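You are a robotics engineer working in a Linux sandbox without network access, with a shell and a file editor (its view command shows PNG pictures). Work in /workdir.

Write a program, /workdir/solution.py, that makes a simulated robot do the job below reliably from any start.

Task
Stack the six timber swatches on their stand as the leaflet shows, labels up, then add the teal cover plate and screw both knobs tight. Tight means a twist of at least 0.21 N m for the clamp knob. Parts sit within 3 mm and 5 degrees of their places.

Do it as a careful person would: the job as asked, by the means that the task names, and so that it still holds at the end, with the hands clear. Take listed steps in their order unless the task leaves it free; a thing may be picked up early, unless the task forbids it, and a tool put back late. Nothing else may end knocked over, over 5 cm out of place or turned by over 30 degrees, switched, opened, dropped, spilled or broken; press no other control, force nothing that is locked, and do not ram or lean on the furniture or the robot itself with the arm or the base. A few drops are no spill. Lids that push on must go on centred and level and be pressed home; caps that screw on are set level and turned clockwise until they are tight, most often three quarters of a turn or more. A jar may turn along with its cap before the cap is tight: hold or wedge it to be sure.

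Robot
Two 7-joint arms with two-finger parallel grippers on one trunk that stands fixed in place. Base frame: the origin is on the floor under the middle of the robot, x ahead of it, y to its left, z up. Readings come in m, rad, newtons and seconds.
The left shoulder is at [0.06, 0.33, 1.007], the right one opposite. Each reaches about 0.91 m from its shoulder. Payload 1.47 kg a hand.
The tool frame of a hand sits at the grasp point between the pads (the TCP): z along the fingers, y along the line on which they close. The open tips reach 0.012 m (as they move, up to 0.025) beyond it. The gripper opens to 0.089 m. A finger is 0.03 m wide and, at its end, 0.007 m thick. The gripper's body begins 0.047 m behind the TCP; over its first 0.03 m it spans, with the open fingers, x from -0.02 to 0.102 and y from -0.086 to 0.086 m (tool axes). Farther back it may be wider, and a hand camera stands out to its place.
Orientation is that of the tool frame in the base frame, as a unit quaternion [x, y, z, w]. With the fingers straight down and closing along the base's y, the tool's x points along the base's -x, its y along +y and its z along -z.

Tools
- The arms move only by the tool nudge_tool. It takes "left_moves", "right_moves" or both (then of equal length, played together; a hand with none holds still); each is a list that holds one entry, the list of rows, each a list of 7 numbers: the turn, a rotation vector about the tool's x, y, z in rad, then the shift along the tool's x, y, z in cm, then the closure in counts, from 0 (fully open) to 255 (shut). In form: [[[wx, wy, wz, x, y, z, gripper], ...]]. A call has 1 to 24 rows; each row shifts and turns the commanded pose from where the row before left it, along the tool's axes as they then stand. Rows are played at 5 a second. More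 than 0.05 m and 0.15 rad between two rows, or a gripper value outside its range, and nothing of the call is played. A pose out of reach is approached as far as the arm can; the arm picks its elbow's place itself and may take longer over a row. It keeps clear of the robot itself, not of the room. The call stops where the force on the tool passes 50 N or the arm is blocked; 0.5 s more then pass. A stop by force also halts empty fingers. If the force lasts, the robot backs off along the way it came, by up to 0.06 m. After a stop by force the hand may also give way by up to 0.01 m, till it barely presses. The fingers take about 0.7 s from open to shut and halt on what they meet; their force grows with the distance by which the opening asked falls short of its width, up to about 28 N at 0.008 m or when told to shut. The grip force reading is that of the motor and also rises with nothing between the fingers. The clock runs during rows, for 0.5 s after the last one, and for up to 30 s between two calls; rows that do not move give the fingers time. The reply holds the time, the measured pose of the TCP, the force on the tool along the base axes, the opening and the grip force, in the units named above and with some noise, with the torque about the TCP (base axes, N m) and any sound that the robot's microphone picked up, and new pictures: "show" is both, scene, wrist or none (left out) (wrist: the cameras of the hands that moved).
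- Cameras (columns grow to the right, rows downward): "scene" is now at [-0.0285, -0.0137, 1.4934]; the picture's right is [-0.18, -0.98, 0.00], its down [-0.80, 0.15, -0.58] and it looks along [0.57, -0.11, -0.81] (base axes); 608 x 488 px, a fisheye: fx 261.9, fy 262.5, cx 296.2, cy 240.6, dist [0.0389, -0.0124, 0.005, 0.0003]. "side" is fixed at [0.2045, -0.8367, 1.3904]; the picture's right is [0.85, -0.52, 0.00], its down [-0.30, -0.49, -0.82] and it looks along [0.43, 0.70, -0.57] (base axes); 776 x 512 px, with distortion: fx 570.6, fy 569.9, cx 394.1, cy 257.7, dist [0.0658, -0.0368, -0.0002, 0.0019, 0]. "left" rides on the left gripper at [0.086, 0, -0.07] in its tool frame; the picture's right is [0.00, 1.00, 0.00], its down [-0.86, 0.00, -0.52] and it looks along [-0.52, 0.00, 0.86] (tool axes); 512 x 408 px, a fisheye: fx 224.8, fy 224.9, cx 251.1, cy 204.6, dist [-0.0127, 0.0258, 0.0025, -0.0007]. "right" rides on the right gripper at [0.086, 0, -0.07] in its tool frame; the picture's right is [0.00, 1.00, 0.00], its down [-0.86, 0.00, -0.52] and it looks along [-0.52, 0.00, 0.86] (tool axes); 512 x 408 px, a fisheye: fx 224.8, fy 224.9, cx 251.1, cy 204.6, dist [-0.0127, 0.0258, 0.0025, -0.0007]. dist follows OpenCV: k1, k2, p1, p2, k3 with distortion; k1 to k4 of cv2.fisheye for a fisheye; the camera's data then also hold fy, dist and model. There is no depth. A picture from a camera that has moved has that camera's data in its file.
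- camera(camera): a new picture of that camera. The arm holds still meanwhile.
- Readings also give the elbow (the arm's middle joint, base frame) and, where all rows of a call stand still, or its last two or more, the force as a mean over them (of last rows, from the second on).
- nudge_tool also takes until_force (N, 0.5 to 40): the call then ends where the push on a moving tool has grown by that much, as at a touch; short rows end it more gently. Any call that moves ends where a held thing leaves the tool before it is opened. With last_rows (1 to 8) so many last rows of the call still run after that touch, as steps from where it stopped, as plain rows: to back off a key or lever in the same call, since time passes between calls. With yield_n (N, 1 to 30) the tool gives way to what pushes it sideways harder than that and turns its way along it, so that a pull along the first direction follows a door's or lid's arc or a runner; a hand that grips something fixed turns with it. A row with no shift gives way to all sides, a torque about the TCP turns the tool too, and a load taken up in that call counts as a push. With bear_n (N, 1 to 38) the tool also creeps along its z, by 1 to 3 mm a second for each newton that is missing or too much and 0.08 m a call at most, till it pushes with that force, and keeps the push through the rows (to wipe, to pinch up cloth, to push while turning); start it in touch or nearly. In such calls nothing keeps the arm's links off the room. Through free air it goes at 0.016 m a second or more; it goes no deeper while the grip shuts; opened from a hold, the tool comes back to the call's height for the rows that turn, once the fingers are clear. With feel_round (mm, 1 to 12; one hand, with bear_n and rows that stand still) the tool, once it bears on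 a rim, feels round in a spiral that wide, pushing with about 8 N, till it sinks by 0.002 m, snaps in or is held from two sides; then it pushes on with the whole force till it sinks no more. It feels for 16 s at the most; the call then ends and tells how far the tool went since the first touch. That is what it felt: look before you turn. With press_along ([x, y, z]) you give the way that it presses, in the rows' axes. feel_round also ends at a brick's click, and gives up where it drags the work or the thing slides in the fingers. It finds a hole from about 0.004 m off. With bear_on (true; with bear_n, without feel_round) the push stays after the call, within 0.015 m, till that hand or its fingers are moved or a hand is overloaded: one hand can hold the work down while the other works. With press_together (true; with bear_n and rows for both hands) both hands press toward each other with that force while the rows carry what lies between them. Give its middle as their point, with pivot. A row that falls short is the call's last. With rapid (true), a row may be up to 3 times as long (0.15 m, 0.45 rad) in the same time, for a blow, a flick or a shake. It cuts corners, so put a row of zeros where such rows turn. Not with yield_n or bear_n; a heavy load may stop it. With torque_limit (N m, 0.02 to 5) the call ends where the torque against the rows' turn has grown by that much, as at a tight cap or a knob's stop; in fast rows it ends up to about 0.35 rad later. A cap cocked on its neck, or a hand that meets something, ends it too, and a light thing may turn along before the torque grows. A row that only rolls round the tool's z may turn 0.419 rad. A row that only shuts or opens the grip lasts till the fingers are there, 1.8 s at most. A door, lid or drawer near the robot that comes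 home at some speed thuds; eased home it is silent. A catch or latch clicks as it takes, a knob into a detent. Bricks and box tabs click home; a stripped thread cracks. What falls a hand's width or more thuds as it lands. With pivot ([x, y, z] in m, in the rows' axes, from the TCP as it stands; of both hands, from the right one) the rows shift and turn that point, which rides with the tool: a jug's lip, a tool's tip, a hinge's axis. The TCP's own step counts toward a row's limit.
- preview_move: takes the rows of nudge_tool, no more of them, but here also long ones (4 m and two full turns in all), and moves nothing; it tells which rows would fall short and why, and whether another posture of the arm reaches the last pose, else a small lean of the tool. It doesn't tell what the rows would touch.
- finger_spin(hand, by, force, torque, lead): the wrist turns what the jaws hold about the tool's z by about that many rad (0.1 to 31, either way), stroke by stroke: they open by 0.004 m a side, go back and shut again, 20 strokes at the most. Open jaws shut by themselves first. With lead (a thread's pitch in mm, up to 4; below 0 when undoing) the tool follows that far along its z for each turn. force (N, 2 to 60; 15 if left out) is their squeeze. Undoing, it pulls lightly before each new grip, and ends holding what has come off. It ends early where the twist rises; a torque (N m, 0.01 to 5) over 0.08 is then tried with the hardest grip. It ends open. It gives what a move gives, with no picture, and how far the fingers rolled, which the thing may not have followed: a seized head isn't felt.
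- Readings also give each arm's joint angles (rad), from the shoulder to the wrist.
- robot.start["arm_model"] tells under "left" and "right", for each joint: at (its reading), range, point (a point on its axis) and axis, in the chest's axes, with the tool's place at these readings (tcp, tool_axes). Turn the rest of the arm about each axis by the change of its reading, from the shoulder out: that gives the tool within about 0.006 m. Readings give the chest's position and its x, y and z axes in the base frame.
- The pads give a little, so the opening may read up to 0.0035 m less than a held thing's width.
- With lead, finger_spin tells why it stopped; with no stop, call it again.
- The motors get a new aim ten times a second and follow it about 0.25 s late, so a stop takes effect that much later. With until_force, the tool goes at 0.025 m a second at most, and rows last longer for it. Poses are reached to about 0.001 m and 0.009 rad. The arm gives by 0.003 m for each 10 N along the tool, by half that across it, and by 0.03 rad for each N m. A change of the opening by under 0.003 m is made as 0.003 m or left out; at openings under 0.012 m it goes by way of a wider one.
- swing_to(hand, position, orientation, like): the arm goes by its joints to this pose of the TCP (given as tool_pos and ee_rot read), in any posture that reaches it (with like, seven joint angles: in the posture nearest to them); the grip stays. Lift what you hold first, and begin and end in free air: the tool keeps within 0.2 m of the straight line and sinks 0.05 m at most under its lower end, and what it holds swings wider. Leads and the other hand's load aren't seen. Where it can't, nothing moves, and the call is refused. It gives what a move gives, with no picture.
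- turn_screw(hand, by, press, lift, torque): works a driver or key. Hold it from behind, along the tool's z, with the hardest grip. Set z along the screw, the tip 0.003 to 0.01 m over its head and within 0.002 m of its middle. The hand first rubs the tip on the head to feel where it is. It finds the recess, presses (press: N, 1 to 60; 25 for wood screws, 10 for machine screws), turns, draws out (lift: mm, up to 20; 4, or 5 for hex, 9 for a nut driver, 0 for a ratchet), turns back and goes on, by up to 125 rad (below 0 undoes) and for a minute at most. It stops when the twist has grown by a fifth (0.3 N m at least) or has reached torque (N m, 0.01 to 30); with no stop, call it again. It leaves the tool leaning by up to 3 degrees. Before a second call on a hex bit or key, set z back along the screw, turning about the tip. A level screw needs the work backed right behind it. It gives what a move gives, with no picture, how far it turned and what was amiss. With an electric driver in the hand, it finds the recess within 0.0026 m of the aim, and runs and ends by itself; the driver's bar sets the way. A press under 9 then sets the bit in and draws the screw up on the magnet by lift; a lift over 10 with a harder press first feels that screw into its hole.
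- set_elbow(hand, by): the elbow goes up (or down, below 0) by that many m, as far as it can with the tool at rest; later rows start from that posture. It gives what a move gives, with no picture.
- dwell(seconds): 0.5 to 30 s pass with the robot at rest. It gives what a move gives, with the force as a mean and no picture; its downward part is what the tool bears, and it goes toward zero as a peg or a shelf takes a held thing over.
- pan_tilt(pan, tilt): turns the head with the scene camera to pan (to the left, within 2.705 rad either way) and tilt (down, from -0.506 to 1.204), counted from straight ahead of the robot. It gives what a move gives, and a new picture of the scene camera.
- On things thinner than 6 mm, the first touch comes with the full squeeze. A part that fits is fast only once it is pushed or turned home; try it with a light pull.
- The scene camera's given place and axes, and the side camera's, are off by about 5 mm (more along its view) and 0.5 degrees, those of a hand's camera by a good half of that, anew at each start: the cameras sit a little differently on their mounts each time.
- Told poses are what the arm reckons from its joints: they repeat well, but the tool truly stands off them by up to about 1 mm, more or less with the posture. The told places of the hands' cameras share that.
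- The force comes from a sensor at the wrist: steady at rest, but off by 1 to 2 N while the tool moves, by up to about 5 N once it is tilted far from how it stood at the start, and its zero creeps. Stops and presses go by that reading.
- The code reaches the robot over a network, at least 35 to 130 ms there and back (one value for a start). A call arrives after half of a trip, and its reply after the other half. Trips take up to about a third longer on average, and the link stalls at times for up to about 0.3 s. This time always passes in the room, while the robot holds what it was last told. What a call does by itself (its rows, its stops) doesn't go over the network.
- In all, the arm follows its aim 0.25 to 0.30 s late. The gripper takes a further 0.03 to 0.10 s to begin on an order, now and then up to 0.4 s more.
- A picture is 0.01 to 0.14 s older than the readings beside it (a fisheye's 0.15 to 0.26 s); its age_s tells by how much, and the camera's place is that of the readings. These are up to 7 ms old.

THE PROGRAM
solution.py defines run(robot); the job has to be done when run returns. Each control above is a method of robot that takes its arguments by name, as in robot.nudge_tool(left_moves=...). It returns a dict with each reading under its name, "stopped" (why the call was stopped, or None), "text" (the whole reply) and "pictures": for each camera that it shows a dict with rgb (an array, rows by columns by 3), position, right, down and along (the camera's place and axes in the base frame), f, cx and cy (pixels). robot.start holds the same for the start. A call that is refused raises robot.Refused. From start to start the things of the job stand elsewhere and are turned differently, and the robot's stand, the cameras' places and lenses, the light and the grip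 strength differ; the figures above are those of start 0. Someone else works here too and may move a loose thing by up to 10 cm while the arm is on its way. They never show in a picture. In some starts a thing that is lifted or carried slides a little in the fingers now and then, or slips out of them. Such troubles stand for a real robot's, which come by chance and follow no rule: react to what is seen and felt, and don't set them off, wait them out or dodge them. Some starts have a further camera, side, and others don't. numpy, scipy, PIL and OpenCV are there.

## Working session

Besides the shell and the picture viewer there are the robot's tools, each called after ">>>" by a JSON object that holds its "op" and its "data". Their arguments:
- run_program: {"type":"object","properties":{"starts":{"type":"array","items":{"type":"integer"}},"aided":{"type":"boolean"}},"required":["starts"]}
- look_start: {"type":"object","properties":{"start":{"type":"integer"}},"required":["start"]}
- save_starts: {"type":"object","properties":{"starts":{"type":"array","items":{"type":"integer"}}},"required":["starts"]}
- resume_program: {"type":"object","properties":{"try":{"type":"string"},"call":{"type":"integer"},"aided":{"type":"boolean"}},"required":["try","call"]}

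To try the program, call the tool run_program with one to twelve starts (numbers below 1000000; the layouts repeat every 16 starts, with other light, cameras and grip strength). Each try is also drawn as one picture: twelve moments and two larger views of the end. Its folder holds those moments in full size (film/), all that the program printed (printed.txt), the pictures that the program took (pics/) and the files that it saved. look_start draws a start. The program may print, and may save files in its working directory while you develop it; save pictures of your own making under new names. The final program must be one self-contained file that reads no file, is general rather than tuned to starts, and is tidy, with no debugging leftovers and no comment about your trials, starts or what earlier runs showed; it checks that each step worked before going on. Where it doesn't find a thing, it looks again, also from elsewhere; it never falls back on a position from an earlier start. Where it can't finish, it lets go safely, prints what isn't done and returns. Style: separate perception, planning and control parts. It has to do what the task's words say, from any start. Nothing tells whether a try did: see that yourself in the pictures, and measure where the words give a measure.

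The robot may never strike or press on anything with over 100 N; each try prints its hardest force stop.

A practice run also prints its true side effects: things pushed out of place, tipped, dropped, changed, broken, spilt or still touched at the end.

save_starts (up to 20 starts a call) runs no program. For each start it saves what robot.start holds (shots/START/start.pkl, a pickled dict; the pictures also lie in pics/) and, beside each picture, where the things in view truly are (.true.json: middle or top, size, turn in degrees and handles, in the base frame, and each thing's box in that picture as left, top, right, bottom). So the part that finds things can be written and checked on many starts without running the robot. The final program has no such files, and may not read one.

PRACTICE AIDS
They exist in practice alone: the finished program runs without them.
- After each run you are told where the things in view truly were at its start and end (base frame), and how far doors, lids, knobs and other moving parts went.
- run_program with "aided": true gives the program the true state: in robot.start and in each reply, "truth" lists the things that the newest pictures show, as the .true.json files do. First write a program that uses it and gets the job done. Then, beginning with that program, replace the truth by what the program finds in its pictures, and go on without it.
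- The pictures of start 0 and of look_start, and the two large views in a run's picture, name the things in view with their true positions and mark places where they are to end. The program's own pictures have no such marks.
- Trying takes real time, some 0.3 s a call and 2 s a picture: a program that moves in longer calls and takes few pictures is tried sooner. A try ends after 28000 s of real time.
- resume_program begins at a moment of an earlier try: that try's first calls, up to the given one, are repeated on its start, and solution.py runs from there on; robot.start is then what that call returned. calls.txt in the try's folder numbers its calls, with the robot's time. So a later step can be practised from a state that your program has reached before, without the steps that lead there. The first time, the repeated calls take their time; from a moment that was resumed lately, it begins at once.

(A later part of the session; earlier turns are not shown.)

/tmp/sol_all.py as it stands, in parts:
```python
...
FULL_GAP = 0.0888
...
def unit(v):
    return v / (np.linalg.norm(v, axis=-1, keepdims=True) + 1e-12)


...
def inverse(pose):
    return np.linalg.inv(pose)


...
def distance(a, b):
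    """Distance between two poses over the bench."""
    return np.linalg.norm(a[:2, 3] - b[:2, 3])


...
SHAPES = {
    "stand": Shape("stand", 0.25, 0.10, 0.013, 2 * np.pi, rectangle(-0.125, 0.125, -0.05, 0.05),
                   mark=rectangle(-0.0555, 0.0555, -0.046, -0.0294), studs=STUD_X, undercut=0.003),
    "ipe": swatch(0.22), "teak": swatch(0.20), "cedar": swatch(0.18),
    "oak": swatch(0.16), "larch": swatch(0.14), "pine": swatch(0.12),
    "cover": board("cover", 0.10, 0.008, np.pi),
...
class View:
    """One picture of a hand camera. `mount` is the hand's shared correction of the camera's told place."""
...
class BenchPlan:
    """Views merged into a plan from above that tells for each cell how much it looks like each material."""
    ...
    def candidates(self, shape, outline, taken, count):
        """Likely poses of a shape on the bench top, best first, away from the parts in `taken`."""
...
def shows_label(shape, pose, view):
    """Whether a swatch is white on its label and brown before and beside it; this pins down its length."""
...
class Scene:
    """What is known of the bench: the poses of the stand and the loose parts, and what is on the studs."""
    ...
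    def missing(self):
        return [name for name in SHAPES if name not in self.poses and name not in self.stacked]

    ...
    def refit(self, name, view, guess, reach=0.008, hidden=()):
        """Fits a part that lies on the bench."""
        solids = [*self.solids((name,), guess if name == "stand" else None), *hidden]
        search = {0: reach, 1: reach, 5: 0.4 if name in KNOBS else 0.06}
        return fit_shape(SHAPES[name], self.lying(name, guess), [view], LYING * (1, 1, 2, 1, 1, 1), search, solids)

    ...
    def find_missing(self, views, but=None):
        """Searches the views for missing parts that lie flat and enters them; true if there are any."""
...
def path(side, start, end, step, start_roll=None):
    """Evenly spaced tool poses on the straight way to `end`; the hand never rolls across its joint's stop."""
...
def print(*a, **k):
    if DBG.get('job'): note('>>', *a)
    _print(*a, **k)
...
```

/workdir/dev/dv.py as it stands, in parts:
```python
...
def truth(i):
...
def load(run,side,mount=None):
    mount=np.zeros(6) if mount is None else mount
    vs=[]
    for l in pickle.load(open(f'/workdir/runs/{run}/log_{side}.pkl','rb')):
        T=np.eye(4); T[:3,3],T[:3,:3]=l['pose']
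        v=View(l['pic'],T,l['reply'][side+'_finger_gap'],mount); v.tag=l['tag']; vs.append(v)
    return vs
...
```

```bash
cd /workdir; sed -n 1420,2036p solution.py
```

```text
        try:
            self.follow(self.robot.swing_to(hand=self.side, position=target[:3, 3].tolist(),
                                            orientation=Rotation.from_matrix(target[:3, :3]).as_quat().tolist(),
                                            like=plain_posture(self.side, target).tolist()), target)
        except self.robot.Refused:
            self.move(target)

    def rise(self, height, **options):
        return self.move(shifted(self.aim, height * UP), **options)

    def settle(self, target, point=(0, 0, 0), tolerance=0.0004):
        """Goes to a pose and corrects what a point that rides with the tool misses it by, sideways."""
        for _ in range(4):
            if not self.move(target, step=0.004, rest=3):
                return
            miss = apply(self.pose, point) - apply(target, point)
            if np.linalg.norm(turn_between(self.pose, target)) > 0.012:
                self.aim = self.pose
            elif np.linalg.norm(miss[:2]) > tolerance or abs(miss[2]) > 2 * tolerance:
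                self.aim = shifted(self.aim, 0.7 * miss)
            else:
                return

    def jaws(self, opening):
        self.opening = min(opening, FULL_GAP)
        self.play([self.aim])

    def drag(self, shift, force):
        """Moves over the bench while bearing down on what the fingertips touch."""
        press = dict(bear_n=force, press_along=(-self.aim[2, :3]).tolist())
        self.play([self.aim] * 3, **press)
        self.aim = self.pose
        self.move(shifted(self.aim, shift), step=0.0065, **press)
        self.aim = self.pose

    def feel_round(self, force, width):
        """Bears down with the held part and circles it until it sinks onto a stud."""
        self.play([self.aim], bear_n=force, feel_round=1000 * width)
        self.aim = self.pose

    def spin(self, turn, torque):
        """Screws what lies between the fingers down by an angle; false if it ended early."""
        self.reading = self.robot.finger_spin(hand=self.side, by=turn, force=30, torque=torque,
                                              lead=float(np.sign(turn)) * 1000 * THREAD_PITCH)
        self.aim, self.opening = self.pose, self.gap
        return not self.reading["stopped"]

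    def twist(self, turn):
        """Rolls the hand clockwise, as seen from above, and returns the torque against that."""
        self.play([self.aim @ rigid(turn=(0, 0, turn))] * 3)
        return self.read("ft_torque")[2]

    def look(self):
        """A picture taken at rest."""
        self.play([self.aim] * 2, show="wrist")
        view = View(self.reading["pictures"][self.side], self.pose, self.gap, self.mount)
        return view


# ======================================================================================
# The job
# ======================================================================================

MOST_STEPS, MOST_SETBACKS = 120, 35
TIGHT, TWIST_AIM = 0.21, 0.28      # N m; the aim leaves room for the sensor's noise
PARKED = {"left": hand_pose((0.42, 0.40, 1.02), 0), "right": hand_pose((0.42, -0.42, 1.02), 0)}
OVERHEAD = {"left": hand_pose((0.56, 0.25, 1.02), 0), "right": hand_pose((0.56, -0.30, 1.02), 0)}
SURVEY = [(side, hand_pose((0.56, y, 0.96), 0, np.radians(25)))
          for side, y in (("left", 0.16), ("right", -0.42), ("right", -0.13))]
CALIBRATION = {"right": [hand_pose((0.66, -0.16, 0.90), yaw) for yaw in np.radians([110, 0, -110])],
               "left": [hand_pose((0.68, 0.20, 0.89), yaw) for yaw in np.radians([80, -80])]}
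CLOSER_LOOKS = [[(side, hand_pose((0.62, y, 0.92), yaw, np.radians(15))) for yaw in (0.0, 0.9, -0.9)]
                for side, y in (("right", -0.25), ("right", -0.05), ("right", -0.48), ("left", 0.08), ("left", 0.28))]
OVER_STAND = hand_pose((0, 0, STUD_HEIGHT + 0.045), 0)


class Unfinished(Exception):
    """The job cannot go on."""


class Setback(Exception):
    """A step has gone wrong; the job goes on from the state that this has left."""


@dataclass
class Load:
    """A part in a hand, with its pose in the tool frame."""
    name: str
    pose: np.ndarray
    fallen: bool                   # it was not taken from lying flat

    @property
    def shape(self):
        return SHAPES[self.name]

    @property
    def width(self):
        return span(self.shape, inverse(self.pose))


class Job:
    def __init__(self, robot):
        self.arms = {side: Arm(robot, side) for side in SHOULDERS}
        self.right = self.arms["right"]
        self.active = None             # the arm that is out over the bench
        self.load = None
        self.scene = Scene()
        self.tight = []
        self.misses = Counter()        # tries at a grip since the last one that worked, per part
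        self.home = None               # where the stand stood before it was drawn closer
        self.measured = None           # the stand's pose as last measured from straight above

    def work(self):
        self.survey()
        steps = setbacks = 0
        while len(self.tight) < len(KNOBS):
            if steps > MOST_STEPS or setbacks > MOST_SETBACKS:
                raise Unfinished("too much has gone wrong")
            steps += 1
            try:
                self.next_step()
            except Setback as setback:
                print(f"Setback: {setback}.")
                setbacks += 1
        if self.home is not None:
            self.return_stand()

    def next_step(self):
        scene, name = self.scene, self.scene.next_part()
        loose = [knob for knob in KNOBS if knob in scene.stacked and knob not in self.tight]
        if self.load:
            self.put_away()
        elif scene.fallen and "stand" in scene.poses:
            self.rescue(scene.uppermost_fallen())
        elif scene.missing():
            self.locate()
        elif building_reach(scene.poses["stand"]) < SPARE_REACH:
            self.draw_stand_closer()
        elif self.measured is not scene.poses["stand"]:
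            self.measure_stand()
        elif loose:
            self.screw_down(loose[0])
        elif self.misses[name] > 2 or (grip := plan_stacking_grip(scene, name)) is None:
            self.move_aside(name, stand_solids(scene.poses["stand"]))
        else:
            self.pick(self.right, name, grip)
            self.stack()

    def undone(self):
        return [f"the {name} is not on the stand" for name in LAYERS + KNOBS if name not in self.scene.stacked] + \
               [f"the {name} is not tight" for name in KNOBS if name in self.scene.stacked and name not in self.tight]

    # ---- Getting about ----

    def go(self, arm, target, **options):
        """A straight move through free air."""
        arrived = np.allclose(target, arm.aim) or arm.move(target, **options)
        self.check_load(arm)
        if not arrived:
            arm.rise(0.04)
            self.untwist(arm)
            raise Setback(f"the {arm.side} hand was stopped on its way")

    def untwist(self, arm):
        """Where an arm has become twisted, takes its hand up and back and swings it into the plain posture."""
        if arm.twisted:
            arm.rise(0.06)
            back = 0.06 * unit((SHOULDERS[arm.side] - arm.aim[:3, 3]) * (1, 1, 0))
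            arm.move(shifted(arm.aim, back + (OVERHEAD[arm.side] - arm.aim)[2, 3] * UP))
            arm.swing(OVERHEAD[arm.side])

    def travel(self, arm, target):
        """Takes a hand over everything to a pose; the other hand makes room first."""
        if self.active not in (None, arm):
            self.park()
        self.active = arm
        if not self.load:
            self.untwist(arm)
        if distance(arm.aim, target) > 0.012 or np.linalg.norm(turn_between(arm.aim, target)) > 0.1:
            if self.load:
                points = np.vstack([hand_points(arm.gap), apply(self.load.pose, self.load.shape.rims)])
                height = crossing_height(arm.side, arm.aim, target, points, self.scene.bench, obstacles(self.scene))
                heights = max(height, arm.aim[2, 3]), height
            else:
                heights = [max(self.scene.bench + STUD_HEIGHT + 0.05, pose[2, 3]) for pose in (arm.aim, target)]
            for pose, height in zip((arm.aim, target), heights):
                self.go(arm, shifted(pose, (height - pose[2, 3]) * UP))
        self.go(arm, target)

    def park(self):
        if self.active:
            self.travel(self.active, PARKED[self.active.side])
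            self.active = None

    def look_from(self, side, pose, opening=FULL_GAP):
        """A picture from a tool pose; the jaws open wider only once they are there."""
        arm = self.arms[side]
        arm.opening = min(arm.opening, opening)
        self.travel(arm, pose)
        if opening > arm.opening:
            arm.jaws(opening)
        return arm.look()

    # ---- Finding things ----

    def survey(self):
        """Finds the parts, and calibrates both hand cameras and the bench height on them."""
        for side, arm in self.arms.items():
            arm.swing(PARKED[side])
        views = {"left": [], "right": []}
        for side, pose in SURVEY:
            views[side].append(self.look_from(side, pose))
            if side == "left" or len(views[side]) == 2:
                views[side] += [self.look_from(side, pose) for pose in CALIBRATION[side]]
        self.scene.find_missing(views["left"][:1] + views["right"][:2])
        if self.scene.missing():
            self.scene.find_missing(views["left"][1:] + views["right"][2:])
        for side, spread in (("right", 0.002), ("left", 0.0003)):
            self.scene.bench = calibrate(views[side], self.scene.poses, self.scene.bench, spread)
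        if self.scene.missing():
            self.scene.find_missing(views["left"] + views["right"])

    def locate(self):
        """Looks for the missing parts where they were last and then all over the bench, until one turns up."""
        scene = self.scene

        def suspected():
            return [looks_at(scene.last_seen[name]) for name in scene.missing() if name in scene.last_seen]

        for looks in [*suspected(), SURVEY[::-1], *CLOSER_LOOKS]:
            if self.search(looks) or any(self.search(closer) for closer in suspected()):
                return
        raise Unfinished(f"the {scene.missing()[0]} is nowhere to be seen")

    def search(self, looks):
        """Takes these looks; true as soon as they show a missing part."""
        scene, views = self.scene, []
        for side, pose in looks:
            views.append(self.look_from(side, pose))
            if scene.find_missing(views[-1:]):
                return True
        scene.track_stand(views)
        if any(scene.find_fallen(name, views) for name in scene.missing() if name != "stand"):
            return True
        for view in views:
            scene.forget_moved(view)
        return scene.find_missing(views)

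    def update(self, view):
        """Takes in what a view shows of the other parts. A fallen part may cover others, so those are not given up."""
        if not self.scene.missing() and not self.scene.fallen:
            self.scene.forget_moved(view)
        if self.scene.missing():
            self.scene.find_missing([view])

    def recognise(self, name, view):
        """Measures a part from close by and checks that it is still about where it was."""
        scene, before, fallen = self.scene, self.scene.poses[name], name in self.scene.fallen
        if not scene.confirm(name, view):
            scene.lose(name)
        self.update(view)
        now = scene.poses.get(name)
        if now is None or fallen != (name in scene.fallen) or distance(before, now) > 0.012 or \
                abs(wrap(yaw_of(before) - yaw_of(now), SHAPES[name].symmetry)) > 0.4:
            raise Setback(f"the {name} is not where it was")

    # ---- Taking and putting down ----

    def check_load(self, arm):
        if self.load and arm.gap < self.load.width - 0.008:
            load, self.load = self.load, None
            self.scene.lose(load.name, arm.pose @ load.pose)
            arm.rise(0.03)
            raise Setback(f"the {load.name} slipped out of the fingers")

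    def grasp(self, arm, name, grip):
        """Shuts the fingers on a part, and checks by feel and by sight that they hold it as meant."""
        shape, scene = SHAPES[name], self.scene
        width = span(shape, grip)
        self.misses[name] += 1
        self.recognise(name, self.look_from(arm.side, above(scene.poses[name] @ grip, HOVER), width + JAW_PLAY))
        target = scene.poses[name] @ grip
        if clearance(apply(target, hand_points(width + JAW_PLAY)), obstacles(scene, but=(name,))) <= 0:
            raise Setback(f"something is in the way of the {name}")
        self.go(arm, above(target, 0.028))
        if scene.is_still_there(name, arm.look()) and \
                (arm.move(target, step=0.005, until_force=4) or arm.pose[2, 3] < target[2, 3] + 0.002):
            arm.settle(target, tolerance=0.0007)
            arm.jaws(0.0)
            load = Load(name, inverse(grip), name in scene.fallen)
            load.pose[[0, 2], 3] = (inverse(arm.pose) @ scene.poses[name])[[0, 2], 3]
            if abs(arm.gap - width) < 0.004 and (load.fallen or is_plausible(shape, self.fit_load(arm.look(), load))):
                scene.take(name)
                self.load, self.misses[name] = load, 0
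                return
            arm.jaws(max(arm.gap, width) + JAW_PLAY)
        arm.move(above(arm.aim, 0.05))
        scene.lose(name)
        raise Setback(f"the fingers missed the {name}")

    def pick(self, arm, name, grip):
        self.grasp(arm, name, grip)
        self.go(arm, shifted(arm.aim, 0.03 * UP), step=0.015)

    @staticmethod
    def fit_load(view, load):
        """Finds how a held part sits between the fingers now."""
        fit = fit_held(load.shape, view.tool @ load.pose, view)
        if is_plausible(load.shape, fit):
            load.pose = inverse(view.tool) @ fit.pose
        return fit

    def measure_load(self, arm):
        """Looks at the held part anew; returns the picture, and whether the part could be made out."""
        view = arm.look()
        self.check_load(arm)
        return view, not self.load.fallen and is_plausible(self.load.shape, self.fit_load(view, self.load))

    def put_down(self, arm, place):
        """Lets the held part go at a pose on the bench; it is looked for anew unless it is sure to lie there."""
        load, scene = self.load, self.scene
        self.travel(arm, shifted(place @ inverse(load.pose), 0.03 * UP))
        _, seen = self.measure_load(arm)
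        target = place @ inverse(load.pose)
        if seen:
            self.go(arm, shifted(target, 0.012 * UP))
        arm.move(shifted(target, -0.004 * UP), step=0.003, until_force=3)
        self.check_load(arm)
        if seen and arm.pose[2, 3] < target[2, 3] + 0.004:
            scene.poses[load.name] = scene.lying(load.name, arm.pose @ load.pose)
        else:
            scene.lose(load.name, arm.pose @ load.pose)
        self.load = None
        arm.jaws(max(load.width + JAW_PLAY, 0.04))
        arm.move(shifted(arm.aim, (0.1 if load.fallen else 0.05) * unit(UP - arm.aim[:3, 2])))

    def move_aside(self, name, keep_clear):
        """Brings a part to a spot outside these boxes that is good to take it from, or first makes room for that."""
        move = plan_move(self.scene, name, keep_clear)
        if (move is None or self.misses[name] > 3) and (slide := plan_slide(self.scene, name)):
            self.slide_part(name, *slide)
        elif move:
            self.move_part(name, *move)
        elif clearing := plan_clearing(self.scene, name, keep_clear):
            self.move_part(clearing[0], *clearing[1])
        else:
            raise Unfinished(f"there is no way to get at the {name}")

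    def move_part(self, name, side, grip, place):
        self.pick(self.arms[side], name, grip)
        self.put_down(self.arms[side], place)

    def slide_part(self, name, side, touch, shift):
        """Draws a part that the fingers do not get around into the open."""
        arm, self.misses[name] = self.arms[side], 0
        self.travel(arm, shifted(touch, STUD_HEIGHT * UP))
        arm.jaws(0.0)
        self.go(arm, shifted(touch, 0.02 * UP))
        if not arm.move(shifted(touch, -0.005 * UP), step=0.003, until_force=2):
            arm.drag(shift, 4)
        self.scene.lose(name, shifted(self.scene.poses[name], shift))
        arm.rise(0.04)

    def rescue(self, name):
        """Lays a fallen part flat on the bench or, if it hangs on the studs in its turn, slides it down them."""
        scene = self.scene
        if name in LAYERS and scene.on_studs(name, scene.poses[name]):
            along = scene.poses["stand"][:3, 0] @ scene.poses[name][:3, :3]
            self.grasp(self.right, name, max(stacking_grips(name), key=lambda grip: along @ grip[:3, 0]))
            self.right.move(self.over_seat(self.foot_height()), step=0.002)
            self.seat_layer()
        else:
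            self.move_aside(name, stand_solids(scene.poses["stand"]))

    def put_away(self):
        """Frees the hand of a part that cannot go on as planned."""
        arm, scene, load = self.active, self.scene, self.load
        if not load:
            return
        arm.rise(max(scene.bench + STUD_HEIGHT + 0.05 - arm.aim[2, 3], 0.005), step=0.01)
        view, _ = self.measure_load(arm)
        if "stand" not in scene.poses:
            scene.find_missing([view], but=load.name)
        stand = stand_solids(scene.poses["stand"] if "stand" in scene.poses else scene.last_seen["stand"])
        place = FreeSpots(scene, load.name, arm.pose @ load.pose, stand).best(arm.side, inverse(load.pose), 0.001)
        if place is None:
            raise Unfinished(f"there is no room to put the {load.name} down")
        self.put_down(arm, place)

    # ---- The stand ----

    def measure_stand(self, view=None):
        """Measures the stand from straight above, and evens out the scatter between such measurements."""
        scene, earlier = self.scene, self.measured
        self.recognise("stand", view or self.look_from("right", scene.poses["stand"] @ OVER_STAND))
        if earlier is not None:
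            shift, turn = (inverse(earlier) @ scene.poses["stand"])[:3, 3], turn_between(earlier, scene.poses["stand"])
            if np.linalg.norm(shift[:2]) < 0.0012 and np.linalg.norm(turn) < 0.008:
                scene.poses["stand"] = earlier @ rigid(0.3 * shift, 0.3 * turn)
        self.measured = scene.poses["stand"]

    def draw_stand_closer(self):
        """Clears a part out of the stand's way or, once that is free, draws the stand closer."""
        arm, scene = self.right, self.scene
        if (plan := plan_drag(scene)) is None:
            raise Unfinished("the stand cannot be brought within reach")
        shift, swept = plan
        if hindrances := in_the_way(scene, swept):
            return self.move_aside(hindrances[0], [box for pose in swept for box in stand_solids(pose)])
        self.recognise("stand", self.look_from("right", stand_grip(scene)[0] @ STAND_BACK))
        if scene.missing() or in_the_way(scene, swept):
            return
        if self.home is None:
            self.home = scene.poses["stand"]
        grip, opening = stand_grip(scene)
        arm.opening = opening
        self.go(arm, grip @ rigid((0, 0, -0.055)))
        if arm.move(grip, step=0.005, until_force=4):
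            arm.jaws(0.0)
            arm.move(shifted(grip, shift + 0.008 * unit(shift)), step=0.005)
            arm.move(arm.pose)
            arm.jaws(opening)
        arm.move(arm.aim @ STAND_BACK)
        arm.jaws(FULL_GAP)
        scene.poses["stand"] = dragged(scene.poses["stand"], unit(shift), np.linalg.norm(shift), 0.6)[-1]
        view = arm.look()
        if not scene.confirm("stand", view):
            scene.lose("stand")
        self.update(view)

    def return_stand(self):
        """Pushes the finished stand back until it is seen to be about where it stood."""
        arm, scene = self.right, self.scene
        scene.lose("stand")
        for _ in range(3):
            self.locate()
            stand = scene.poses["stand"]
            if (push := plan_push(stand, self.home)) is None:
                return
            self.travel(arm, stand @ push @ STAND_BACK)
            self.go(arm, stand @ push @ rigid((0, 0, -0.015)))
            arm.move(stand @ push, step=0.005)
            arm.move(self.home @ push, step=0.005, until_force=25)
            arm.move(arm.aim @ STAND_BACK)
            scene.lose("stand", self.home)

    # ---- Stacking ----

    def over_seat(self, height):
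        """The tool pose with the held part lined up on the studs, its foot at that height over the stand's plate."""
        place = seat(self.load.name)
        place[2, 3] = height + self.load.shape.height
        held = max(self.load.pose @ self.load.shape.turns, key=lambda pose: pose[0, 0])
        return self.scene.poses["stand"] @ place @ inverse(held)

    def foot_height(self):
        """How high the held part's foot is over the stand's plate, at its holes."""
        return apply(inverse(self.scene.poses["stand"]) @ self.right.pose @ self.load.pose, self.load.shape.foot)[2]

    def stack(self):
        """Puts the held part onto the studs, after a look from beside them at both."""
        arm, scene, load = self.right, self.scene, self.load
        aside = -(0.075 + load.shape.width / 2) * scene.poses["stand"][:3, 1]
        self.travel(arm, shifted(self.over_seat(STUD_HEIGHT + 0.015), aside))
        view, seen = self.measure_load(arm)
        if not seen and load.name in LAYERS:
            raise Setback(f"the {load.name} has shifted in the fingers")
        if scene.stand_has_moved(view, [solid(load.shape, view.tool @ load.pose)]):
            scene.lose("stand")
            raise Setback("the stand is not where it was")
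        self.go(arm, self.over_seat(STUD_HEIGHT + 0.012))
        if load.name in KNOBS:
            self.start_knob()
            self.leave_on_studs()
        else:
            self.thread()
            self.seat_layer()

    def leave_on_studs(self):
        load, self.load = self.load, None
        self.scene.stacked.append(load.name)
        self.right.jaws(load.width + JAW_PLAY)

    def try_holes(self, floor):
        """Lines the held part up over the studs and lowers it gently; true if its foot gets below that height."""
        arm = self.right
        self.measure_load(arm)
        arm.settle(self.over_seat(STUD_HEIGHT + 0.004), apply(self.load.pose, self.load.shape.foot))
        self.check_load(arm)
        arm.move(self.over_seat(floor - 0.006), step=0.002, until_force=2.5)
        self.check_load(arm)
        return self.foot_height() < floor

    def feel_for_holes(self, floor, force, width):
        """Circles the held part where it has caught; true if its foot sinks below that height."""
        self.right.feel_round(force, width)
        self.check_load(self.right)
        return self.foot_height() < floor

    def thread(self):
        """Gets the held layer over the stud tips and the shoulders below them; wide circles would drag the stand."""
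        name = self.load.name
        floor = max(STUD_HEIGHT - 0.017, seat(name)[2, 3] - SHAPES[name].height + 0.003)
        if self.try_holes(floor):
            return
        for width in (0.001, 0.001, 0.002):
            if self.feel_for_holes(floor, 4, 0.002 if self.foot_height() > STUD_HEIGHT - 0.002 else width):
                return
        self.measured = None
        raise Setback(f"the {name} does not go onto the studs")

    def seat_layer(self):
        """Slides the held layer down the studs until it rests, lets go, and checks from above that it sits."""
        arm, scene, name = self.right, self.scene, self.load.name
        rest = seat(name)[2, 3] - SHAPES[name].height
        for _ in range(5):
            arm.rise(rest - 0.003 - self.foot_height(), step=0.004, until_force=5)
            self.check_load(arm)
            if self.foot_height() < rest + 0.002:
                break
            self.measure_load(arm)
            arm.move(self.over_seat(self.foot_height() + 0.001), step=0.002)
        self.leave_on_studs()
        arm.rise(STUD_HEIGHT + 0.035 - seat(name)[2, 3])
        view = self.look_from("right", scene.poses["stand"] @ OVER_STAND)
        scene.track_stand([view])
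        if not scene.shows_seated(name, view, scene.poses["stand"], play=0.0025):
            scene.lose(name, scene.place_of(name))
            raise Setback(f"the {name} does not sit in its place")
        self.measure_stand(view)

    # ---- The knobs ----

    def start_knob(self):
        """Sets the held knob on its stud, feeling round for it if need be; there the thread catches it."""
        arm, floor = self.right, STUD_HEIGHT - 0.0035
        for _ in range(3):
            if self.try_holes(floor) or self.feel_for_holes(floor, 6, 0.003):
                return
            arm.rise(0.008, step=0.003, until_force=5)
        self.measured = None
        raise Setback(f"the {self.load.name} does not go onto its stud")

    def knob_grip(self, name, knob, hand_roll):
        """The upright grip on two flats of a knob on its stud, about at that roll of the hand."""
        yaw = heading("right", knob) + hand_roll
        yaw += wrap(yaw_of(knob) - yaw, KNOB.symmetry)
        height = max(knob[2, 3], self.scene.place_of(name)[2, 3]) + 0.0018
        return level((*knob[:2, 3], height), yaw) @ grip_at(KNOB, 0, 0, 0)

    def sight_knob(self, name):
        """Looks at a knob on its stud, from higher if the hand shades it; returns its pose and how far it has to go."""
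        arm, place = self.right, self.scene.place_of(name)
        arm.opening = KNOB.width + JAW_PLAY
        for height, turn in ((0.035, 0.0), (0.06, 0.0), (0.06, 1.0), (0.06, 2.0)):
            over = hand_pose(place[:3, 3] + height * UP, yaw_of(place) + turn)
            if distance(arm.aim, place) < 0.01:
                self.go(arm, shifted(arm.aim, (over[2, 3] - arm.aim[2, 3]) * UP))
            self.travel(arm, over)
            if (knob := self.scene.knob_on_stud(name, arm.look())) is not None:
                return knob, knob[2, 3] - place[2, 3]
        self.scene.lose(name, place)
        self.measured = None
        raise Setback(f"the {name} is not seen on its stud")

    def take_knob(self, grip):
        """Brings the open fingers down around a knob."""
        arm = self.right
        self.go(arm, shifted(grip, (arm.aim[2, 3] - grip[2, 3]) * UP))
        if not arm.move(grip, step=0.004, until_force=4):
            arm.rise(0.02)
            raise Setback("the fingers do not get around the knob")
        arm.settle(grip)

    def screw_down(self, name):
        """Spins a knob down its stud, checks that it is down, and tightens it."""
        arm = self.right
        knob, left = self.sight_knob(name)
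        if left > 0.0015:
            self.take_knob(self.knob_grip(name, knob, 0.0))
            for turn in range(1, int(left / THREAD_PITCH) + 3):
                if not arm.spin(2 * np.pi, 0.2):
                    break
                arm.settle(self.knob_grip(name, level(knob[:3, 3] - turn * THREAD_PITCH * UP, yaw_of(arm.pose)),
                                          roll("right", arm.pose)))
            knob, left = self.sight_knob(name)
            if left > 0.003:
                raise Setback(f"the {name} has not gone down its stud")
        self.take_knob(self.knob_grip(name, knob, 1.2))
        twist = self.tighten()
        print(f"The {name} took a twist of {twist:.2f} N m.")
        if twist > TIGHT + 0.035:
            self.tight.append(name)
        arm.rise(0.03)

    def tighten(self):
        """Turns the knob between the fingers slowly to the twist aimed at; returns the greatest steady twist."""
        arm = self.right
        zero = np.mean([arm.twist(0.0) for _ in range(4)])
        arm.jaws(0.0)
        gap, twists, greatest = arm.gap, [], 0.0
        while greatest < TWIST_AIM and roll("right", arm.aim) > -1.7 and arm.gap < gap + 0.001:
            twists.append(arm.twist(0.05 if greatest > 0.12 else 0.1) - zero)
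            greatest = max(greatest, sum(twists[-4:]) / 4)
        arm.jaws(KNOB.width + JAW_PLAY)
        return greatest


def run(robot):
    job = Job(robot)
    for stage in (job.work, job.put_away, job.park):
        try:
            stage()
        except (Unfinished, Setback, robot.Refused) as trouble:
            print(f"Stopping: {trouble}.")
    undone = "; ".join(job.undone())
    print(f"Not done: {undone}." if undone else "The stack is built and both knobs are tight.")
```

```bash
cd /workdir; ls runs/026_start309/pics | head -30; ls runs/026_start309/pics | wc -l; head -30 runs/026_start309/calls.txt | cut -c1-200; cat dev/t28.py; cat dev/t7.py
```

```text
000_left.json
000_left.png
000_right.json
000_right.png
000_scene.json
000_scene.png
000_side.json
000_side.png
005_left.json
005_left.png
008_left.json
008_left.png
011_left.json
011_left.png
015_right.json
015_right.png
017_right.json
017_right.png
020_right.json
020_right.png
022_right.json
022_right.png
025_right.json
025_right.png
028_right.json
028_right.png
030_right.json
030_right.png
035_left.json
035_left.png
168
1 3.8 s swing_to
2 7.1 s swing_to
3 10.4 s nudge_tool
4 12.3 s nudge_tool
5 15.8 s nudge_tool
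6 16.8 s nudge_tool
7 21.5 s nudge_tool
8 22.5 s nudge_tool
9 25.4 s nudge_tool
10 27.0 s nudge_tool
11 28.1 s nudge_tool
12 30.6 s nudge_tool
13 31.6 s nudge_tool
14 35.7 s nudge_tool
15 36.7 s nudge_tool
16 40.2 s nudge_tool
17 41.2 s nudge_tool
18 44.7 s nudge_tool
19 45.8 s nudge_tool
20 60.8 s nudge_tool
21 61.8 s nudge_tool
22 65.5 s nudge_tool
23 66.6 s nudge_tool
24 69.5 s nudge_tool
25 72.0 s nudge_tool
26 73.0 s nudge_tool
27 90.6 s nudge_tool
28 91.7 s nudge_tool
29 93.5 s swing_to
30 96.1 s nudge_tool
from dv import *
import re
run='024_start207'
v,sc=loadview(run,283); sc.track_stand([v]); print(sc.shows_seated('cedar',v,sc.poses['stand'],play=.0025))
ks=[k for k in viewnums(run) if k<=289][-3:]
vs=[loadview(run,k) for k in ks]; sc=vs[-1][1]; vs=[v for v,_ in vs]
sc.track_stand(vs); print(sc.find_fallen('cedar',vs), sc.stacked)
sc=loadview(run,ks[-1])[1]; sc.lose('stand'); print(sc.missing(), [sc.find_missing([v]) for v in vs], sc.missing())
DBG['quiet']=True
n=bad=0
for run in sorted(os.listdir('/workdir/runs')):
    if int(run[:3])<21: continue
    L=open(f'/workdir/runs/{run}/log.txt').read().splitlines()
    for a,b in zip(L,L[1:]):
        m=re.match(r'\[(\d+) \d+\] seat\? (\w+)',a)
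        if m and 'confirm stand' in b:
            v,sc=loadview(run,int(m[1])); s0=sc.poses['stand']
            sc.poses['stand']=s1=s0@level((*np.random.uniform(-.006,.006,2),0),np.random.uniform(-.04,.04))
            sc.track_stand([v]); ok=sc.shows_seated(m[2],v,sc.poses['stand'],play=.0025); n+=1
            if not ok or distance(s0,sc.poses['stand'])>.001: bad+=1; print(run,m[1],m[2],ok,sc.poses['stand'] is s1,diff(s0,sc.poses['stand']))
print(n,bad)
from dv import *
import time
def draw(sc,swept=()):
    im=np.full((600,1200,3),255,np.uint8)
    P=lambda p: np.round(np.stack([(0.5-p[:,1])*1000,(1.0-p[:,0])*1000],1)).astype(np.int32)
    cv2.polylines(im,[P(sc.outline)],True,(200,150,0),1)
    for T in swept: cv2.polylines(im,[P(apply(T,np.c_[SHAPES['stand'].outline,np.zeros(4)]))],True,(200,200,200),1)
    for n,T in sc.poses.items():
        o=SHAPES[n].outline; cv2.polylines(im,[P(apply(T,np.c_[o,np.zeros(len(o))]))],True,(0,0,0),2); cv2.putText(im,n[:5],tuple(P(T[None,:3,3])[0]),0,.5,(0,0,255))
    return im
ims=[]
for s in range(16):
    sc=Scene(); sc.poses=truth(s); sc.outline=rectangle(.515,.96,-.7,.475); t0=time.time(); out=[]
    shift,swept=plan_drag(sc); home=sc.poses['stand']
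    for n in in_the_way(sc,swept):
        p=plan_move(sc,n,[b for p in swept for b in stand_solids(p)])
        if p is None: out.append(n+' NONE'); continue
        out.append('%s>%s%.0f'%(n[:3],p[0][0],180-np.degrees(tilt_of(p[1])))); sc.poses[n]=p[2]
    sc.poses['stand']=dragged(sc.poses['stand'],unit(shift),np.linalg.norm(shift),.6)[-1]
    ims.append(cv2.resize(draw(sc,swept),None,fx=.4,fy=.4,interpolation=cv2.INTER_AREA)); out.append('|')
    for n in LAYERS+KNOBS:
        if plan_stacking_grip(sc,n) is None:
            p=plan_move(sc,n,stand_solids(sc.poses["stand"]))
            if p is None: out.append(n+' NONE')
            else:
                out.append('%s>%s%.0f,%.0f(%.2f %.2f %.0f)'%(n[:3],p[0][0],180-np.degrees(tilt_of(p[1])),1000*apply(p[1],(0,0,.023))[0],*p[2][:2,3],np.degrees(yaw_of(p[2])))); sc.poses[n]=p[2]
                assert plan_stacking_grip(sc,n) is not None
        del sc.poses[n]; sc.stacked.append(n)
    print(s,'%.1fs'%(time.time()-t0),shift[:2].round(3),' '.join(out))
```

```bash
cd /workdir; cat dev/dv.py; cat dev/build.py; cat dev/ed.py; cat runs/026_start309/pics/015_right.json; python - <<'E'
import cv2,numpy as np,glob
fs=sorted(glob.glob('runs/026_start309/pics/*_right.png'))
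print([f[-13:-10] for f in fs])
ims=[cv2.imread(f) for f in fs[1:13]]
for im,f in zip(ims,fs[1:13]): cv2.putText(im,f[-13:-10],(10,30),0,1,(0,0,255),2)
cv2.imwrite('/tmp/a.png',np.vstack([np.hstack(ims[i:i+4]) for i in (0,4,8)]))
E
```

```text
import pickle, json, glob, sys, os
src=''.join(open(f'/workdir/dev/{f}').read() for f in sorted(os.listdir('/workdir/dev')) if f[0]=='p' and f[1].isdigit() and f.endswith('.py'))
src+=open('/workdir/dev/dbg.py').read()
open('/tmp/sol_all.py','w').write(src)
exec(compile(src,'/tmp/sol_all.py','exec'))
np.set_printoptions(precision=4, suppress=True, linewidth=200)
def truth(i):
    th={}
    for f in glob.glob(f'/workdir/shots/{i%16}/pics/*.true.json'):
        for t in json.load(open(f))['things']: th[(t['name'],tuple(t['centre']))]=t
    out={}; k=0
    for key in sorted(th):
        t=th[key]; n=t['name'].split()[0]
        if n=='swatch': n='stand'
        if n=='clamp': n=KNOBS[k]; k+=1
        out[n]=level([*t['centre'][:2],.74+SHAPES[n].height],np.radians(t['yaw']))
    return out
def load(run,side,mount=None):
    mount=np.zeros(6) if mount is None else mount
    vs=[]
    for l in pickle.load(open(f'/workdir/runs/{run}/log_{side}.pkl','rb')):
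        T=np.eye(4); T[:3,3],T[:3,:3]=l['pose']
        v=View(l['pic'],T,l['reply'][side+'_finger_gap'],mount); v.tag=l['tag']; vs.append(v)
    return vs
def overlay(v,things,k=2,solids=(),mask=False):
    im=cv2.resize(v.rgb[...,::-1].astype(np.uint8),None,fx=k,fy=k,interpolation=cv2.INTER_CUBIC)
    for n,T in things.items():
        e=visible_edges(SHAPES[n],T,v,solids)
        for q in e.pixels(T): cv2.circle(im,tuple(np.round(((q+.5)*k-.5)*16).astype(int)),16,(0,0,255),-1,cv2.LINE_AA,4)
    if mask:
        a=np.stack(np.meshgrid(np.linspace(-1.3,1.3,130),np.linspace(-1,1,100)),-1).reshape(-1,2); r=np.linalg.norm(a,axis=1,keepdims=True)
        X=apply(v.camera,np.hstack([a/r*np.sin(r),np.cos(r)])*.3)
        for q in v.project(X[~v.sees(X,solids)]): cv2.circle(im,tuple(np.round(q*k).astype(int)),1,(0,255,0),-1)
    return im
def tile(ims,n,path='/tmp/a.png'):
    ims=list(ims); ims+=[np.zeros_like(ims[0])]*(-len(ims)%n)
    cv2.imwrite(path,np.vstack([np.hstack(ims[i:i+n]) for i in range(0,len(ims),n)]))

def loadview(run,n):
    d=pickle.load(open(f'/workdir/runs/{run}/view_{n:04d}.pkl','rb'))
    v=View(d['pic'],d['tool'],d['gap'],d['mount']); sc=Scene(); sc.poses=d['poses']; sc.stacked=d['stacked']; sc.fallen=d.get('fallen',set()); sc.bench=d['bench']; sc.outline=d['outline']
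    v.d=d; return v,sc
def viewnums(run): return sorted(int(f[-8:-4]) for f in glob.glob(f'/workdir/runs/{run}/view_*.pkl'))
"""build.py final | dev [verbose] [resume=path] [extra=file]"""
import sys, os, re
d='/workdir/dev/'
src=''.join(open(d+f).read() for f in sorted(os.listdir(d)) if re.match(r'p\d.*\.py$',f))
if sys.argv[1]=='final':
    src=''.join(l for l in src.splitlines(True) if not l.rstrip().endswith('#dbg'))
else:
    o=dict(a.split('=') if '=' in a else (a,True) for a in sys.argv[2:])
    src+=open(d+'dbg.py').read()+'\nVERBOSE=%r\nRESUME=%r\n'%(bool(o.get('verbose')),o.get('resume'))
    src+='CHAOS=%s\n'%o.get('chaos',0)
    if 'extra' in o: src+=open(d+o['extra']).read()
compile(src,'solution.py','exec'); open('/workdir/solution.py','w').write(src); print(len(src.splitlines()),'lines')
def edit(p,*pairs):
    s=open('/workdir/dev/'+p).read()
    for a,b in pairs:
        assert s.count(a)==1,(p,s.count(a),a); s=s.replace(a,b)
    open('/workdir/dev/'+p,'w').write(s)
{"position": [0.6074, -0.4208, 1.0577], "right": [-0.0007, -1.0, -0.0037], "down": [-0.9942, 0.0002, 0.1083], "along": [-0.1083, 0.0037, -0.9941], "f": 224.8, "cx": 251.1, "cy": 204.6, "fy": 224.9, "dist": [-0.0127, 0.0258, 0.0025, -0.0007], "model": "fisheye", "age_s": 0.184}['000', '015', '017', '020', '022', '025', '028', '030', '068', '070', '073', '100', '102', '104', '130', '132', '134', '176', '179', '181', '183', '186', '188', '202', '204', '207', '209', '211', '213', '216', '218', '220']
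```

View /tmp/a.png

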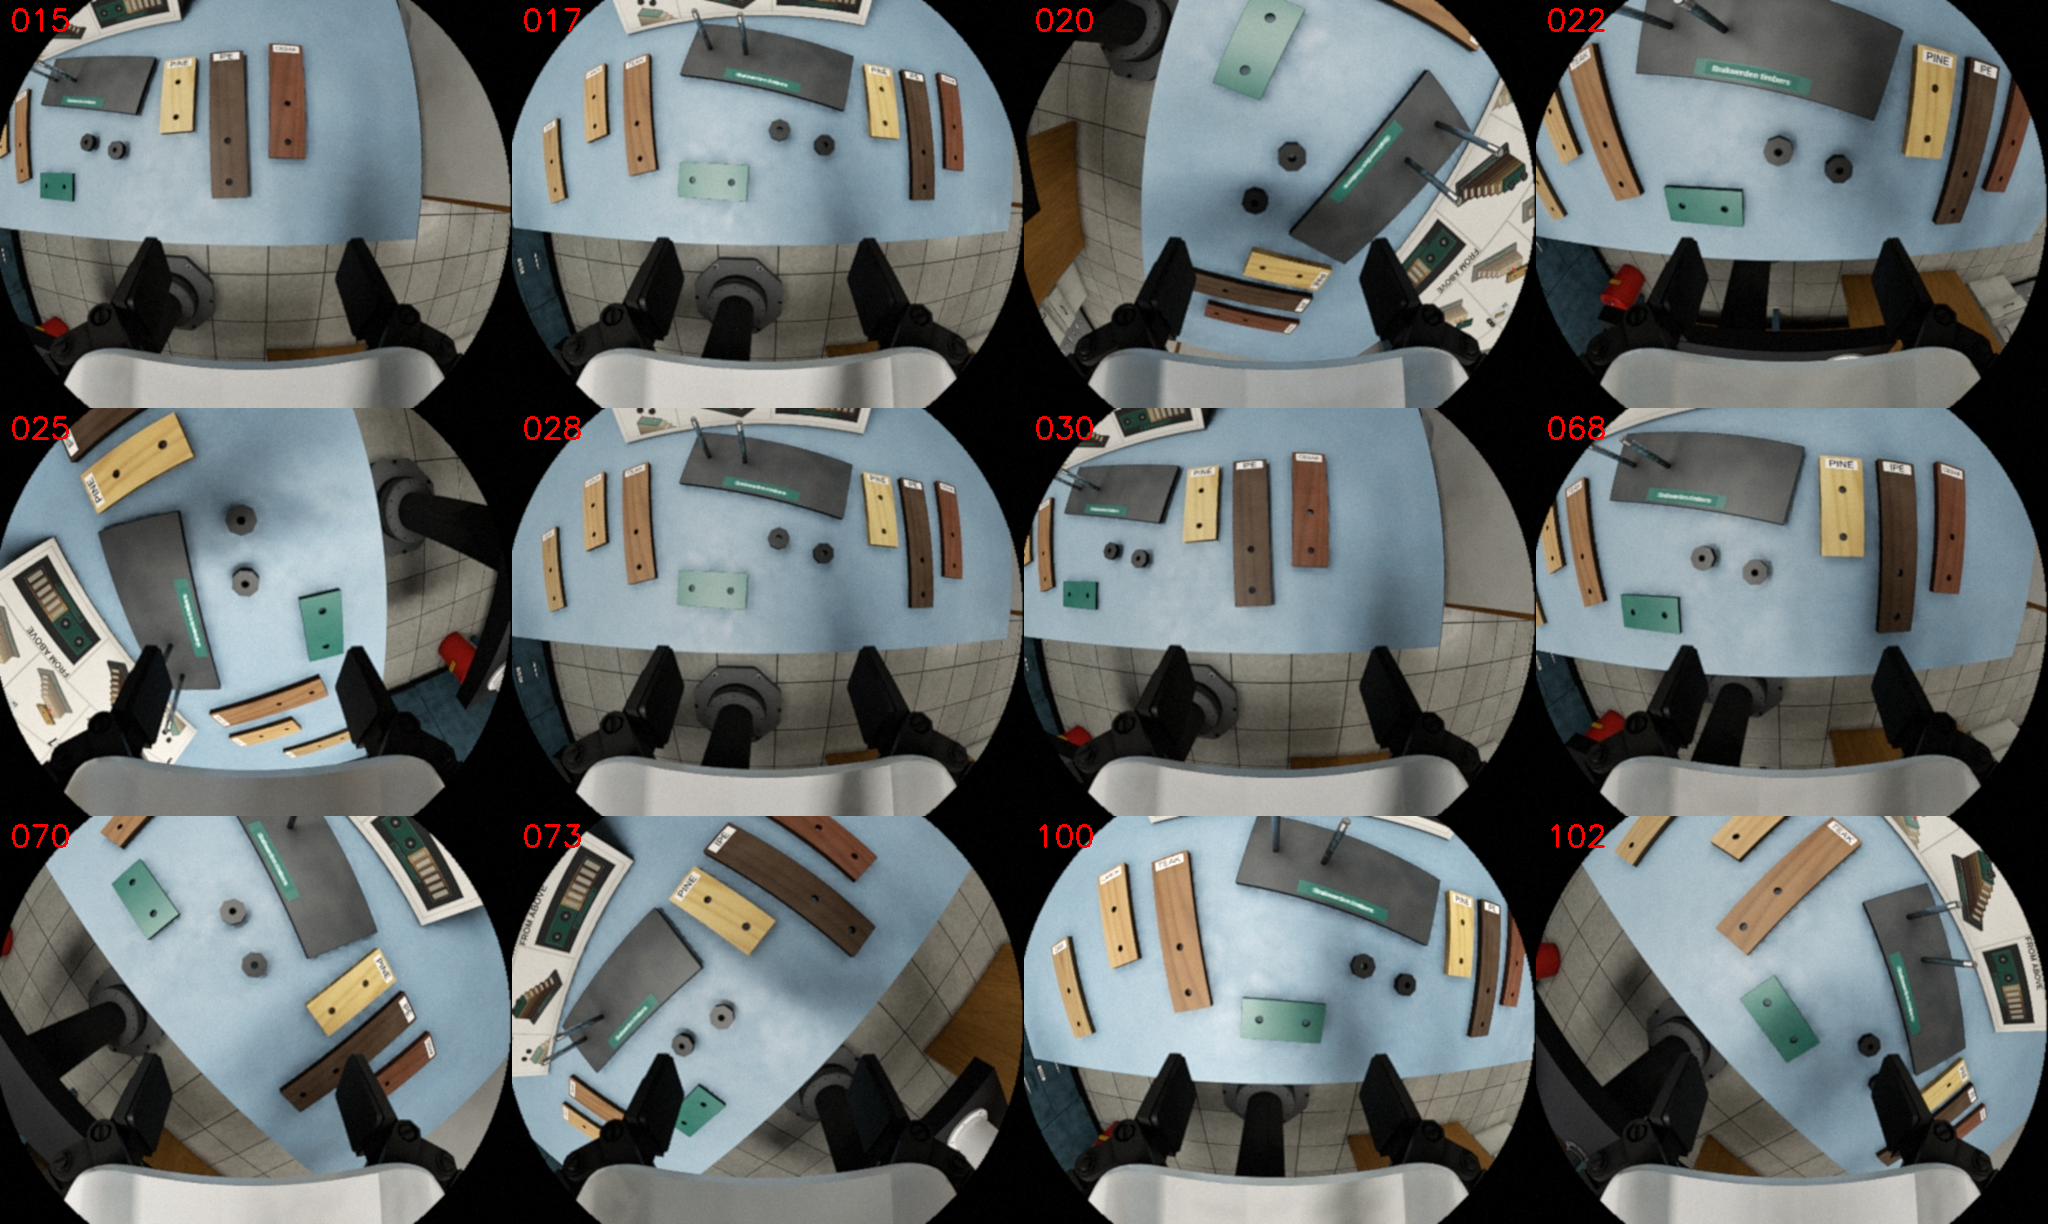

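```bash
cd /workdir/dev; cat >> dv.py <<'E'

CAM=np.eye(4); CAM[:3,0]=(0,1,0); CAM[:3,2]=unit(np.array([-0.5195,0,0.8545])); CAM[:3,1]=np.cross(CAM[:3,2],CAM[:3,0]); CAM[:3,3]=(0.086,0,-0.07)
def picview(run,n,side,mount=None,gap=FULL_GAP):
    f=f'/workdir/runs/{run}/pics/{n:03d}_{side}'
    p=json.load(open(f+'.json')); p['rgb']=cv2.imread(f+'.png')[...,::-1]
    v=View(p,np.eye(4),gap,np.zeros(6) if mount is None else mount); v.tool=v.told@inverse(CAM); return v
def picnums(run,side): return [int(os.path.basename(f).split('_')[0]) for f in sorted(glob.glob(f'/workdir/runs/{run}/pics/*_{side}.png'))][1:]
E
cat > t30.py <<'E'
from dv import *
run='026_start309'
L=[picview(run,n,'left') for n in (5,8,11)]; m=np.zeros(6); R=[picview(run,n,'right',m) for n in (15,17,20,22,25)]
print(R[0].tool)
sc=Scene(); sc.find_missing(L[:1]+R[:2]); print(sc.missing())
T=truth(309)
plan=BenchPlan(L[:1]+R[:2],.751)
print(list(plan.candidates(SHAPES['ipe'],sc.outline,[],4)))
cv2.imwrite('/tmp/a.png',np.vstack([np.hstack([plan.share[k][::-1,::-1] for k in ks]) for ks in (('bench','swatch'),('stand','knob'))])*255)
f=sc.refit('ipe',R[0],T['ipe'],.015); print(f, shows_label(SHAPES['ipe'],f.pose,R[0]))
for n in sc.poses: print(n,distance(sc.poses[n],T[n]))
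E
python t30.py; cat dbg.py
```

```text
[[ 0.9058 -0.0007  0.4239  0.5592]
 [-0.0021 -1.      0.0031 -0.4204]
 [ 0.4239 -0.0037 -0.9057  0.9578]
 [ 0.      0.      0.      1.    ]]
[0 0] found stand [ 0.7903 -0.137   0.7563] 
[0 0] found teak [0.7193 0.0698 0.7527] 
[0 0] found oak [0.6578 0.2813 0.752 ] 
[0 0] found larch [0.7536 0.1668 0.7519] 
[0 0] found cover [ 0.6074 -0.0564  0.7483] 
[0 0] found first knob [ 0.6586 -0.2149  0.7568] 
[0 0] found second knob [ 0.678  -0.1518  0.7568] 
['ipe', 'cedar', 'pine']
[(array([0.728, 0.071]), np.float64(0.17453292519943295)), (array([0.698, 0.065]), np.float64(0.17453292519943295)), (array([0.644, 0.278]), np.float64(0.17453292519943295)), (array([0.677, 0.284]), np.float64(0.17453292519943295))]
Fit(pose=array([[ 0.9994, -0.0355, -0.0001,  0.694 ],
       [ 0.0355,  0.9994, -0.    , -0.3856],
       [ 0.0001,  0.    ,  1.    ,  0.753 ],
       [ 0.    ,  0.    ,  0.    ,  1.    ]]), shown={np.str_('hole end'): np.int64(10), np.str_('side'): np.int64(88), np.str_('mark'): np.int64(11), np.str_('hole'): np.int64(32)}, matched={np.str_('hole end'): np.float32(10.0), np.str_('side'): np.float32(87.61163), np.str_('mark'): np.float32(5.0), np.str_('hole'): np.float32(32.0)}) True
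stand 0.006123270851308582
teak 0.00337695967366877
oak 0.004396284523210739
larch 0.004945809855761476
cover 0.00541953252261385
first knob 0.006345860501103196
second knob 0.0062958668158527116


# ---- development helpers ----
import pickle, os, sys
np.set_printoptions(precision=4, suppress=True, linewidth=220)
DBG = dict(truth={}, n=0, time=0.0, calls=0, verbose=False)
def note(*a):
    line = ' '.join(['[%d %.0f]' % (DBG['calls'], DBG['time']), *[str(np.round(x, 4) if isinstance(x, (float, np.floating, np.ndarray)) else x) for x in a]])
    if DBG.get('job'):
        with open('log.txt', 'a') as f: f.write(line + '\n')
    elif not DBG.get('quiet'): _print(line)
_print = print
def print(*a, **k):
    if DBG.get('job'): note('>>', *a)
    _print(*a, **k)
def show(f): return ' '.join('%s:%d/%.2f' % (k.replace(' end', 'E'), f.shown[k], f.support(k)) for k in sorted(map(str, f.shown)))
def diff(a, b):
    return 'd(%s|%s)' % (' '.join('%.1f' % v for v in 1000 * (inverse(a) @ b)[:3, 3]), ' '.join('%.0f' % v for v in 1000 * turn_between(a, b)))
def truth_diff(name, pose):
    key = 'swatch stand' if name == 'stand' else 'clamp' if name in KNOBS else name
    c = [t for t in DBG['truth'].get('all', []) if t['name'].startswith(key)]
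    if not c: return ''
    t = min(c, key=lambda t: np.linalg.norm(np.array(t['centre'][:2]) - pose[:2, 3]))
    return 'T(%.1f %.1f %.1f)' % (*(1000 * (pose[:2, 3] - t['centre'][:2])), np.degrees(wrap(yaw_of(pose) - np.radians(t['yaw']) + (np.pi / 8 if name in KNOBS else 0), min(np.pi, SHAPES[name].symmetry))))
def trace_move(arm, target, options):
    if True:
        note('   ', arm.side[0], target[:3, 3], diff(target, arm.pose), 'F', arm.read('ft_force'), arm.read('ft_torque'), 'g', arm.gap, options or '', 'q', np.round(arm.read('joint angles'), 1).tolist(), (arm.reading['stopped'] or '')[:110])
        if not arm.reading['stopped'] and 'bear_n' not in options and ('out of reach' in arm.reading['text'] or np.linalg.norm((target - arm.pose)[:3, 3]) > .008 or np.linalg.norm(turn_between(target, arm.pose)) > .05):
            note('SHORT', ' | '.join(l for l in arm.reading['text'].splitlines() if not l.startswith(('left_', 'right_', 'chest', 'head', 'time'))), [k for k in arm.reading if not k.startswith(('left_', 'right_'))])
def keep_view(arm, view):
    if 'truth' in arm.reading: DBG['truth']['all'] = arm.reading['truth']
    job = DBG.get('job')
    if job is None: return
    with open('view_%04d.pkl' % DBG['calls'], 'wb') as f:
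        pickle.dump(dict(pic=arm.reading['pictures'][arm.side], tool=view.tool, gap=view.gap, mount=arm.mount.copy(), side=arm.side, poses=dict(job.scene.poses), stacked=list(job.scene.stacked), fallen=set(job.scene.fallen),
                         load=job.load and (job.load.name, job.load.pose.copy()), bench=job.scene.bench, outline=job.scene.outline, truth=arm.reading.get('truth')), f)
class Counting:
    def __init__(s, robot): s._r = robot; s.start = robot.start; s.Refused = robot.Refused
    def __getattr__(s, k):
        f = getattr(s._r, k)
        def call(*a, **kw):
            r = f(*a, **kw); DBG['calls'] += 1; DBG['time'] = r.get('time', DBG['time'])
            for key in r:
                if 'sound' in key or 'hear' in key: note('SOUND', r[key])
            return r
        return call
def checkpoint(job, tag):
    st = dict(scene=job.scene.__dict__, home=job.home, tight=job.tight, measured=job.measured, load=job.load and (job.load.name, job.load.pose, job.load.fallen), active=job.active and job.active.side,
              arms={s: (a.mount, a.opening) for s, a in job.arms.items()}, calls=DBG['calls'])
    pickle.dump(st, open('cp_%s.pkl' % tag.replace(' ', '_'), 'wb'))
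def resume(job, robot):
    DBG['job'] = job; DBG['verbose'] = VERBOSE
    c = Counting(robot)
    for a in job.arms.values(): a.robot = c
    if RESUME:
        st = pickle.load(open(RESUME, 'rb')); job.scene.__dict__.update(st['scene']); job.home = st['home']; job.tight = st.get('tight', []); job.measured = st.get('measured'); job.load = st['load'] and Load(*st['load'])
        job.active = job.arms.get(st['active']); DBG['calls'] = st['calls']
        for s, (m, o) in st['arms'].items(): job.arms[s].mount[:] = m; job.arms[s].opening = o
    return job

CHAOS = 0
def chaos(job, arm, target, studs=False):
    if not CHAOS or not job.load or np.allclose(target, arm.aim): return
    rng = DBG.setdefault('rng', np.random.default_rng(int(arm.robot.start['pictures']['scene']['rgb'].sum())))
    length = np.linalg.norm((target - arm.aim)[:3, 3])
    if DBG.get('drops', 0) >= 6 or rng.random() > CHAOS * (.7 if studs else min(1, .15 + length / .15)): return
    DBG['drops'] = DBG.get('drops', 0) + 1
    poses = path(arm.side, arm.aim, target, .003 if studs else .012)
    arm.play(list(poses[:rng.integers(len(poses)) + 1]))
    note('CHAOS', job.load.name, (arm.pose @ job.load.pose)[:3, 3], 'studs' if studs else '')
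    arm.jaws(job.load.width + .02); arm.rise(.02); arm.jaws(0)
    job.check_load(arm)[ WARN:0@6.029] global loadsave.cpp:1063 imwrite_ Unsupported depth image for selected encoder is fallbacked to CV_8U.
```

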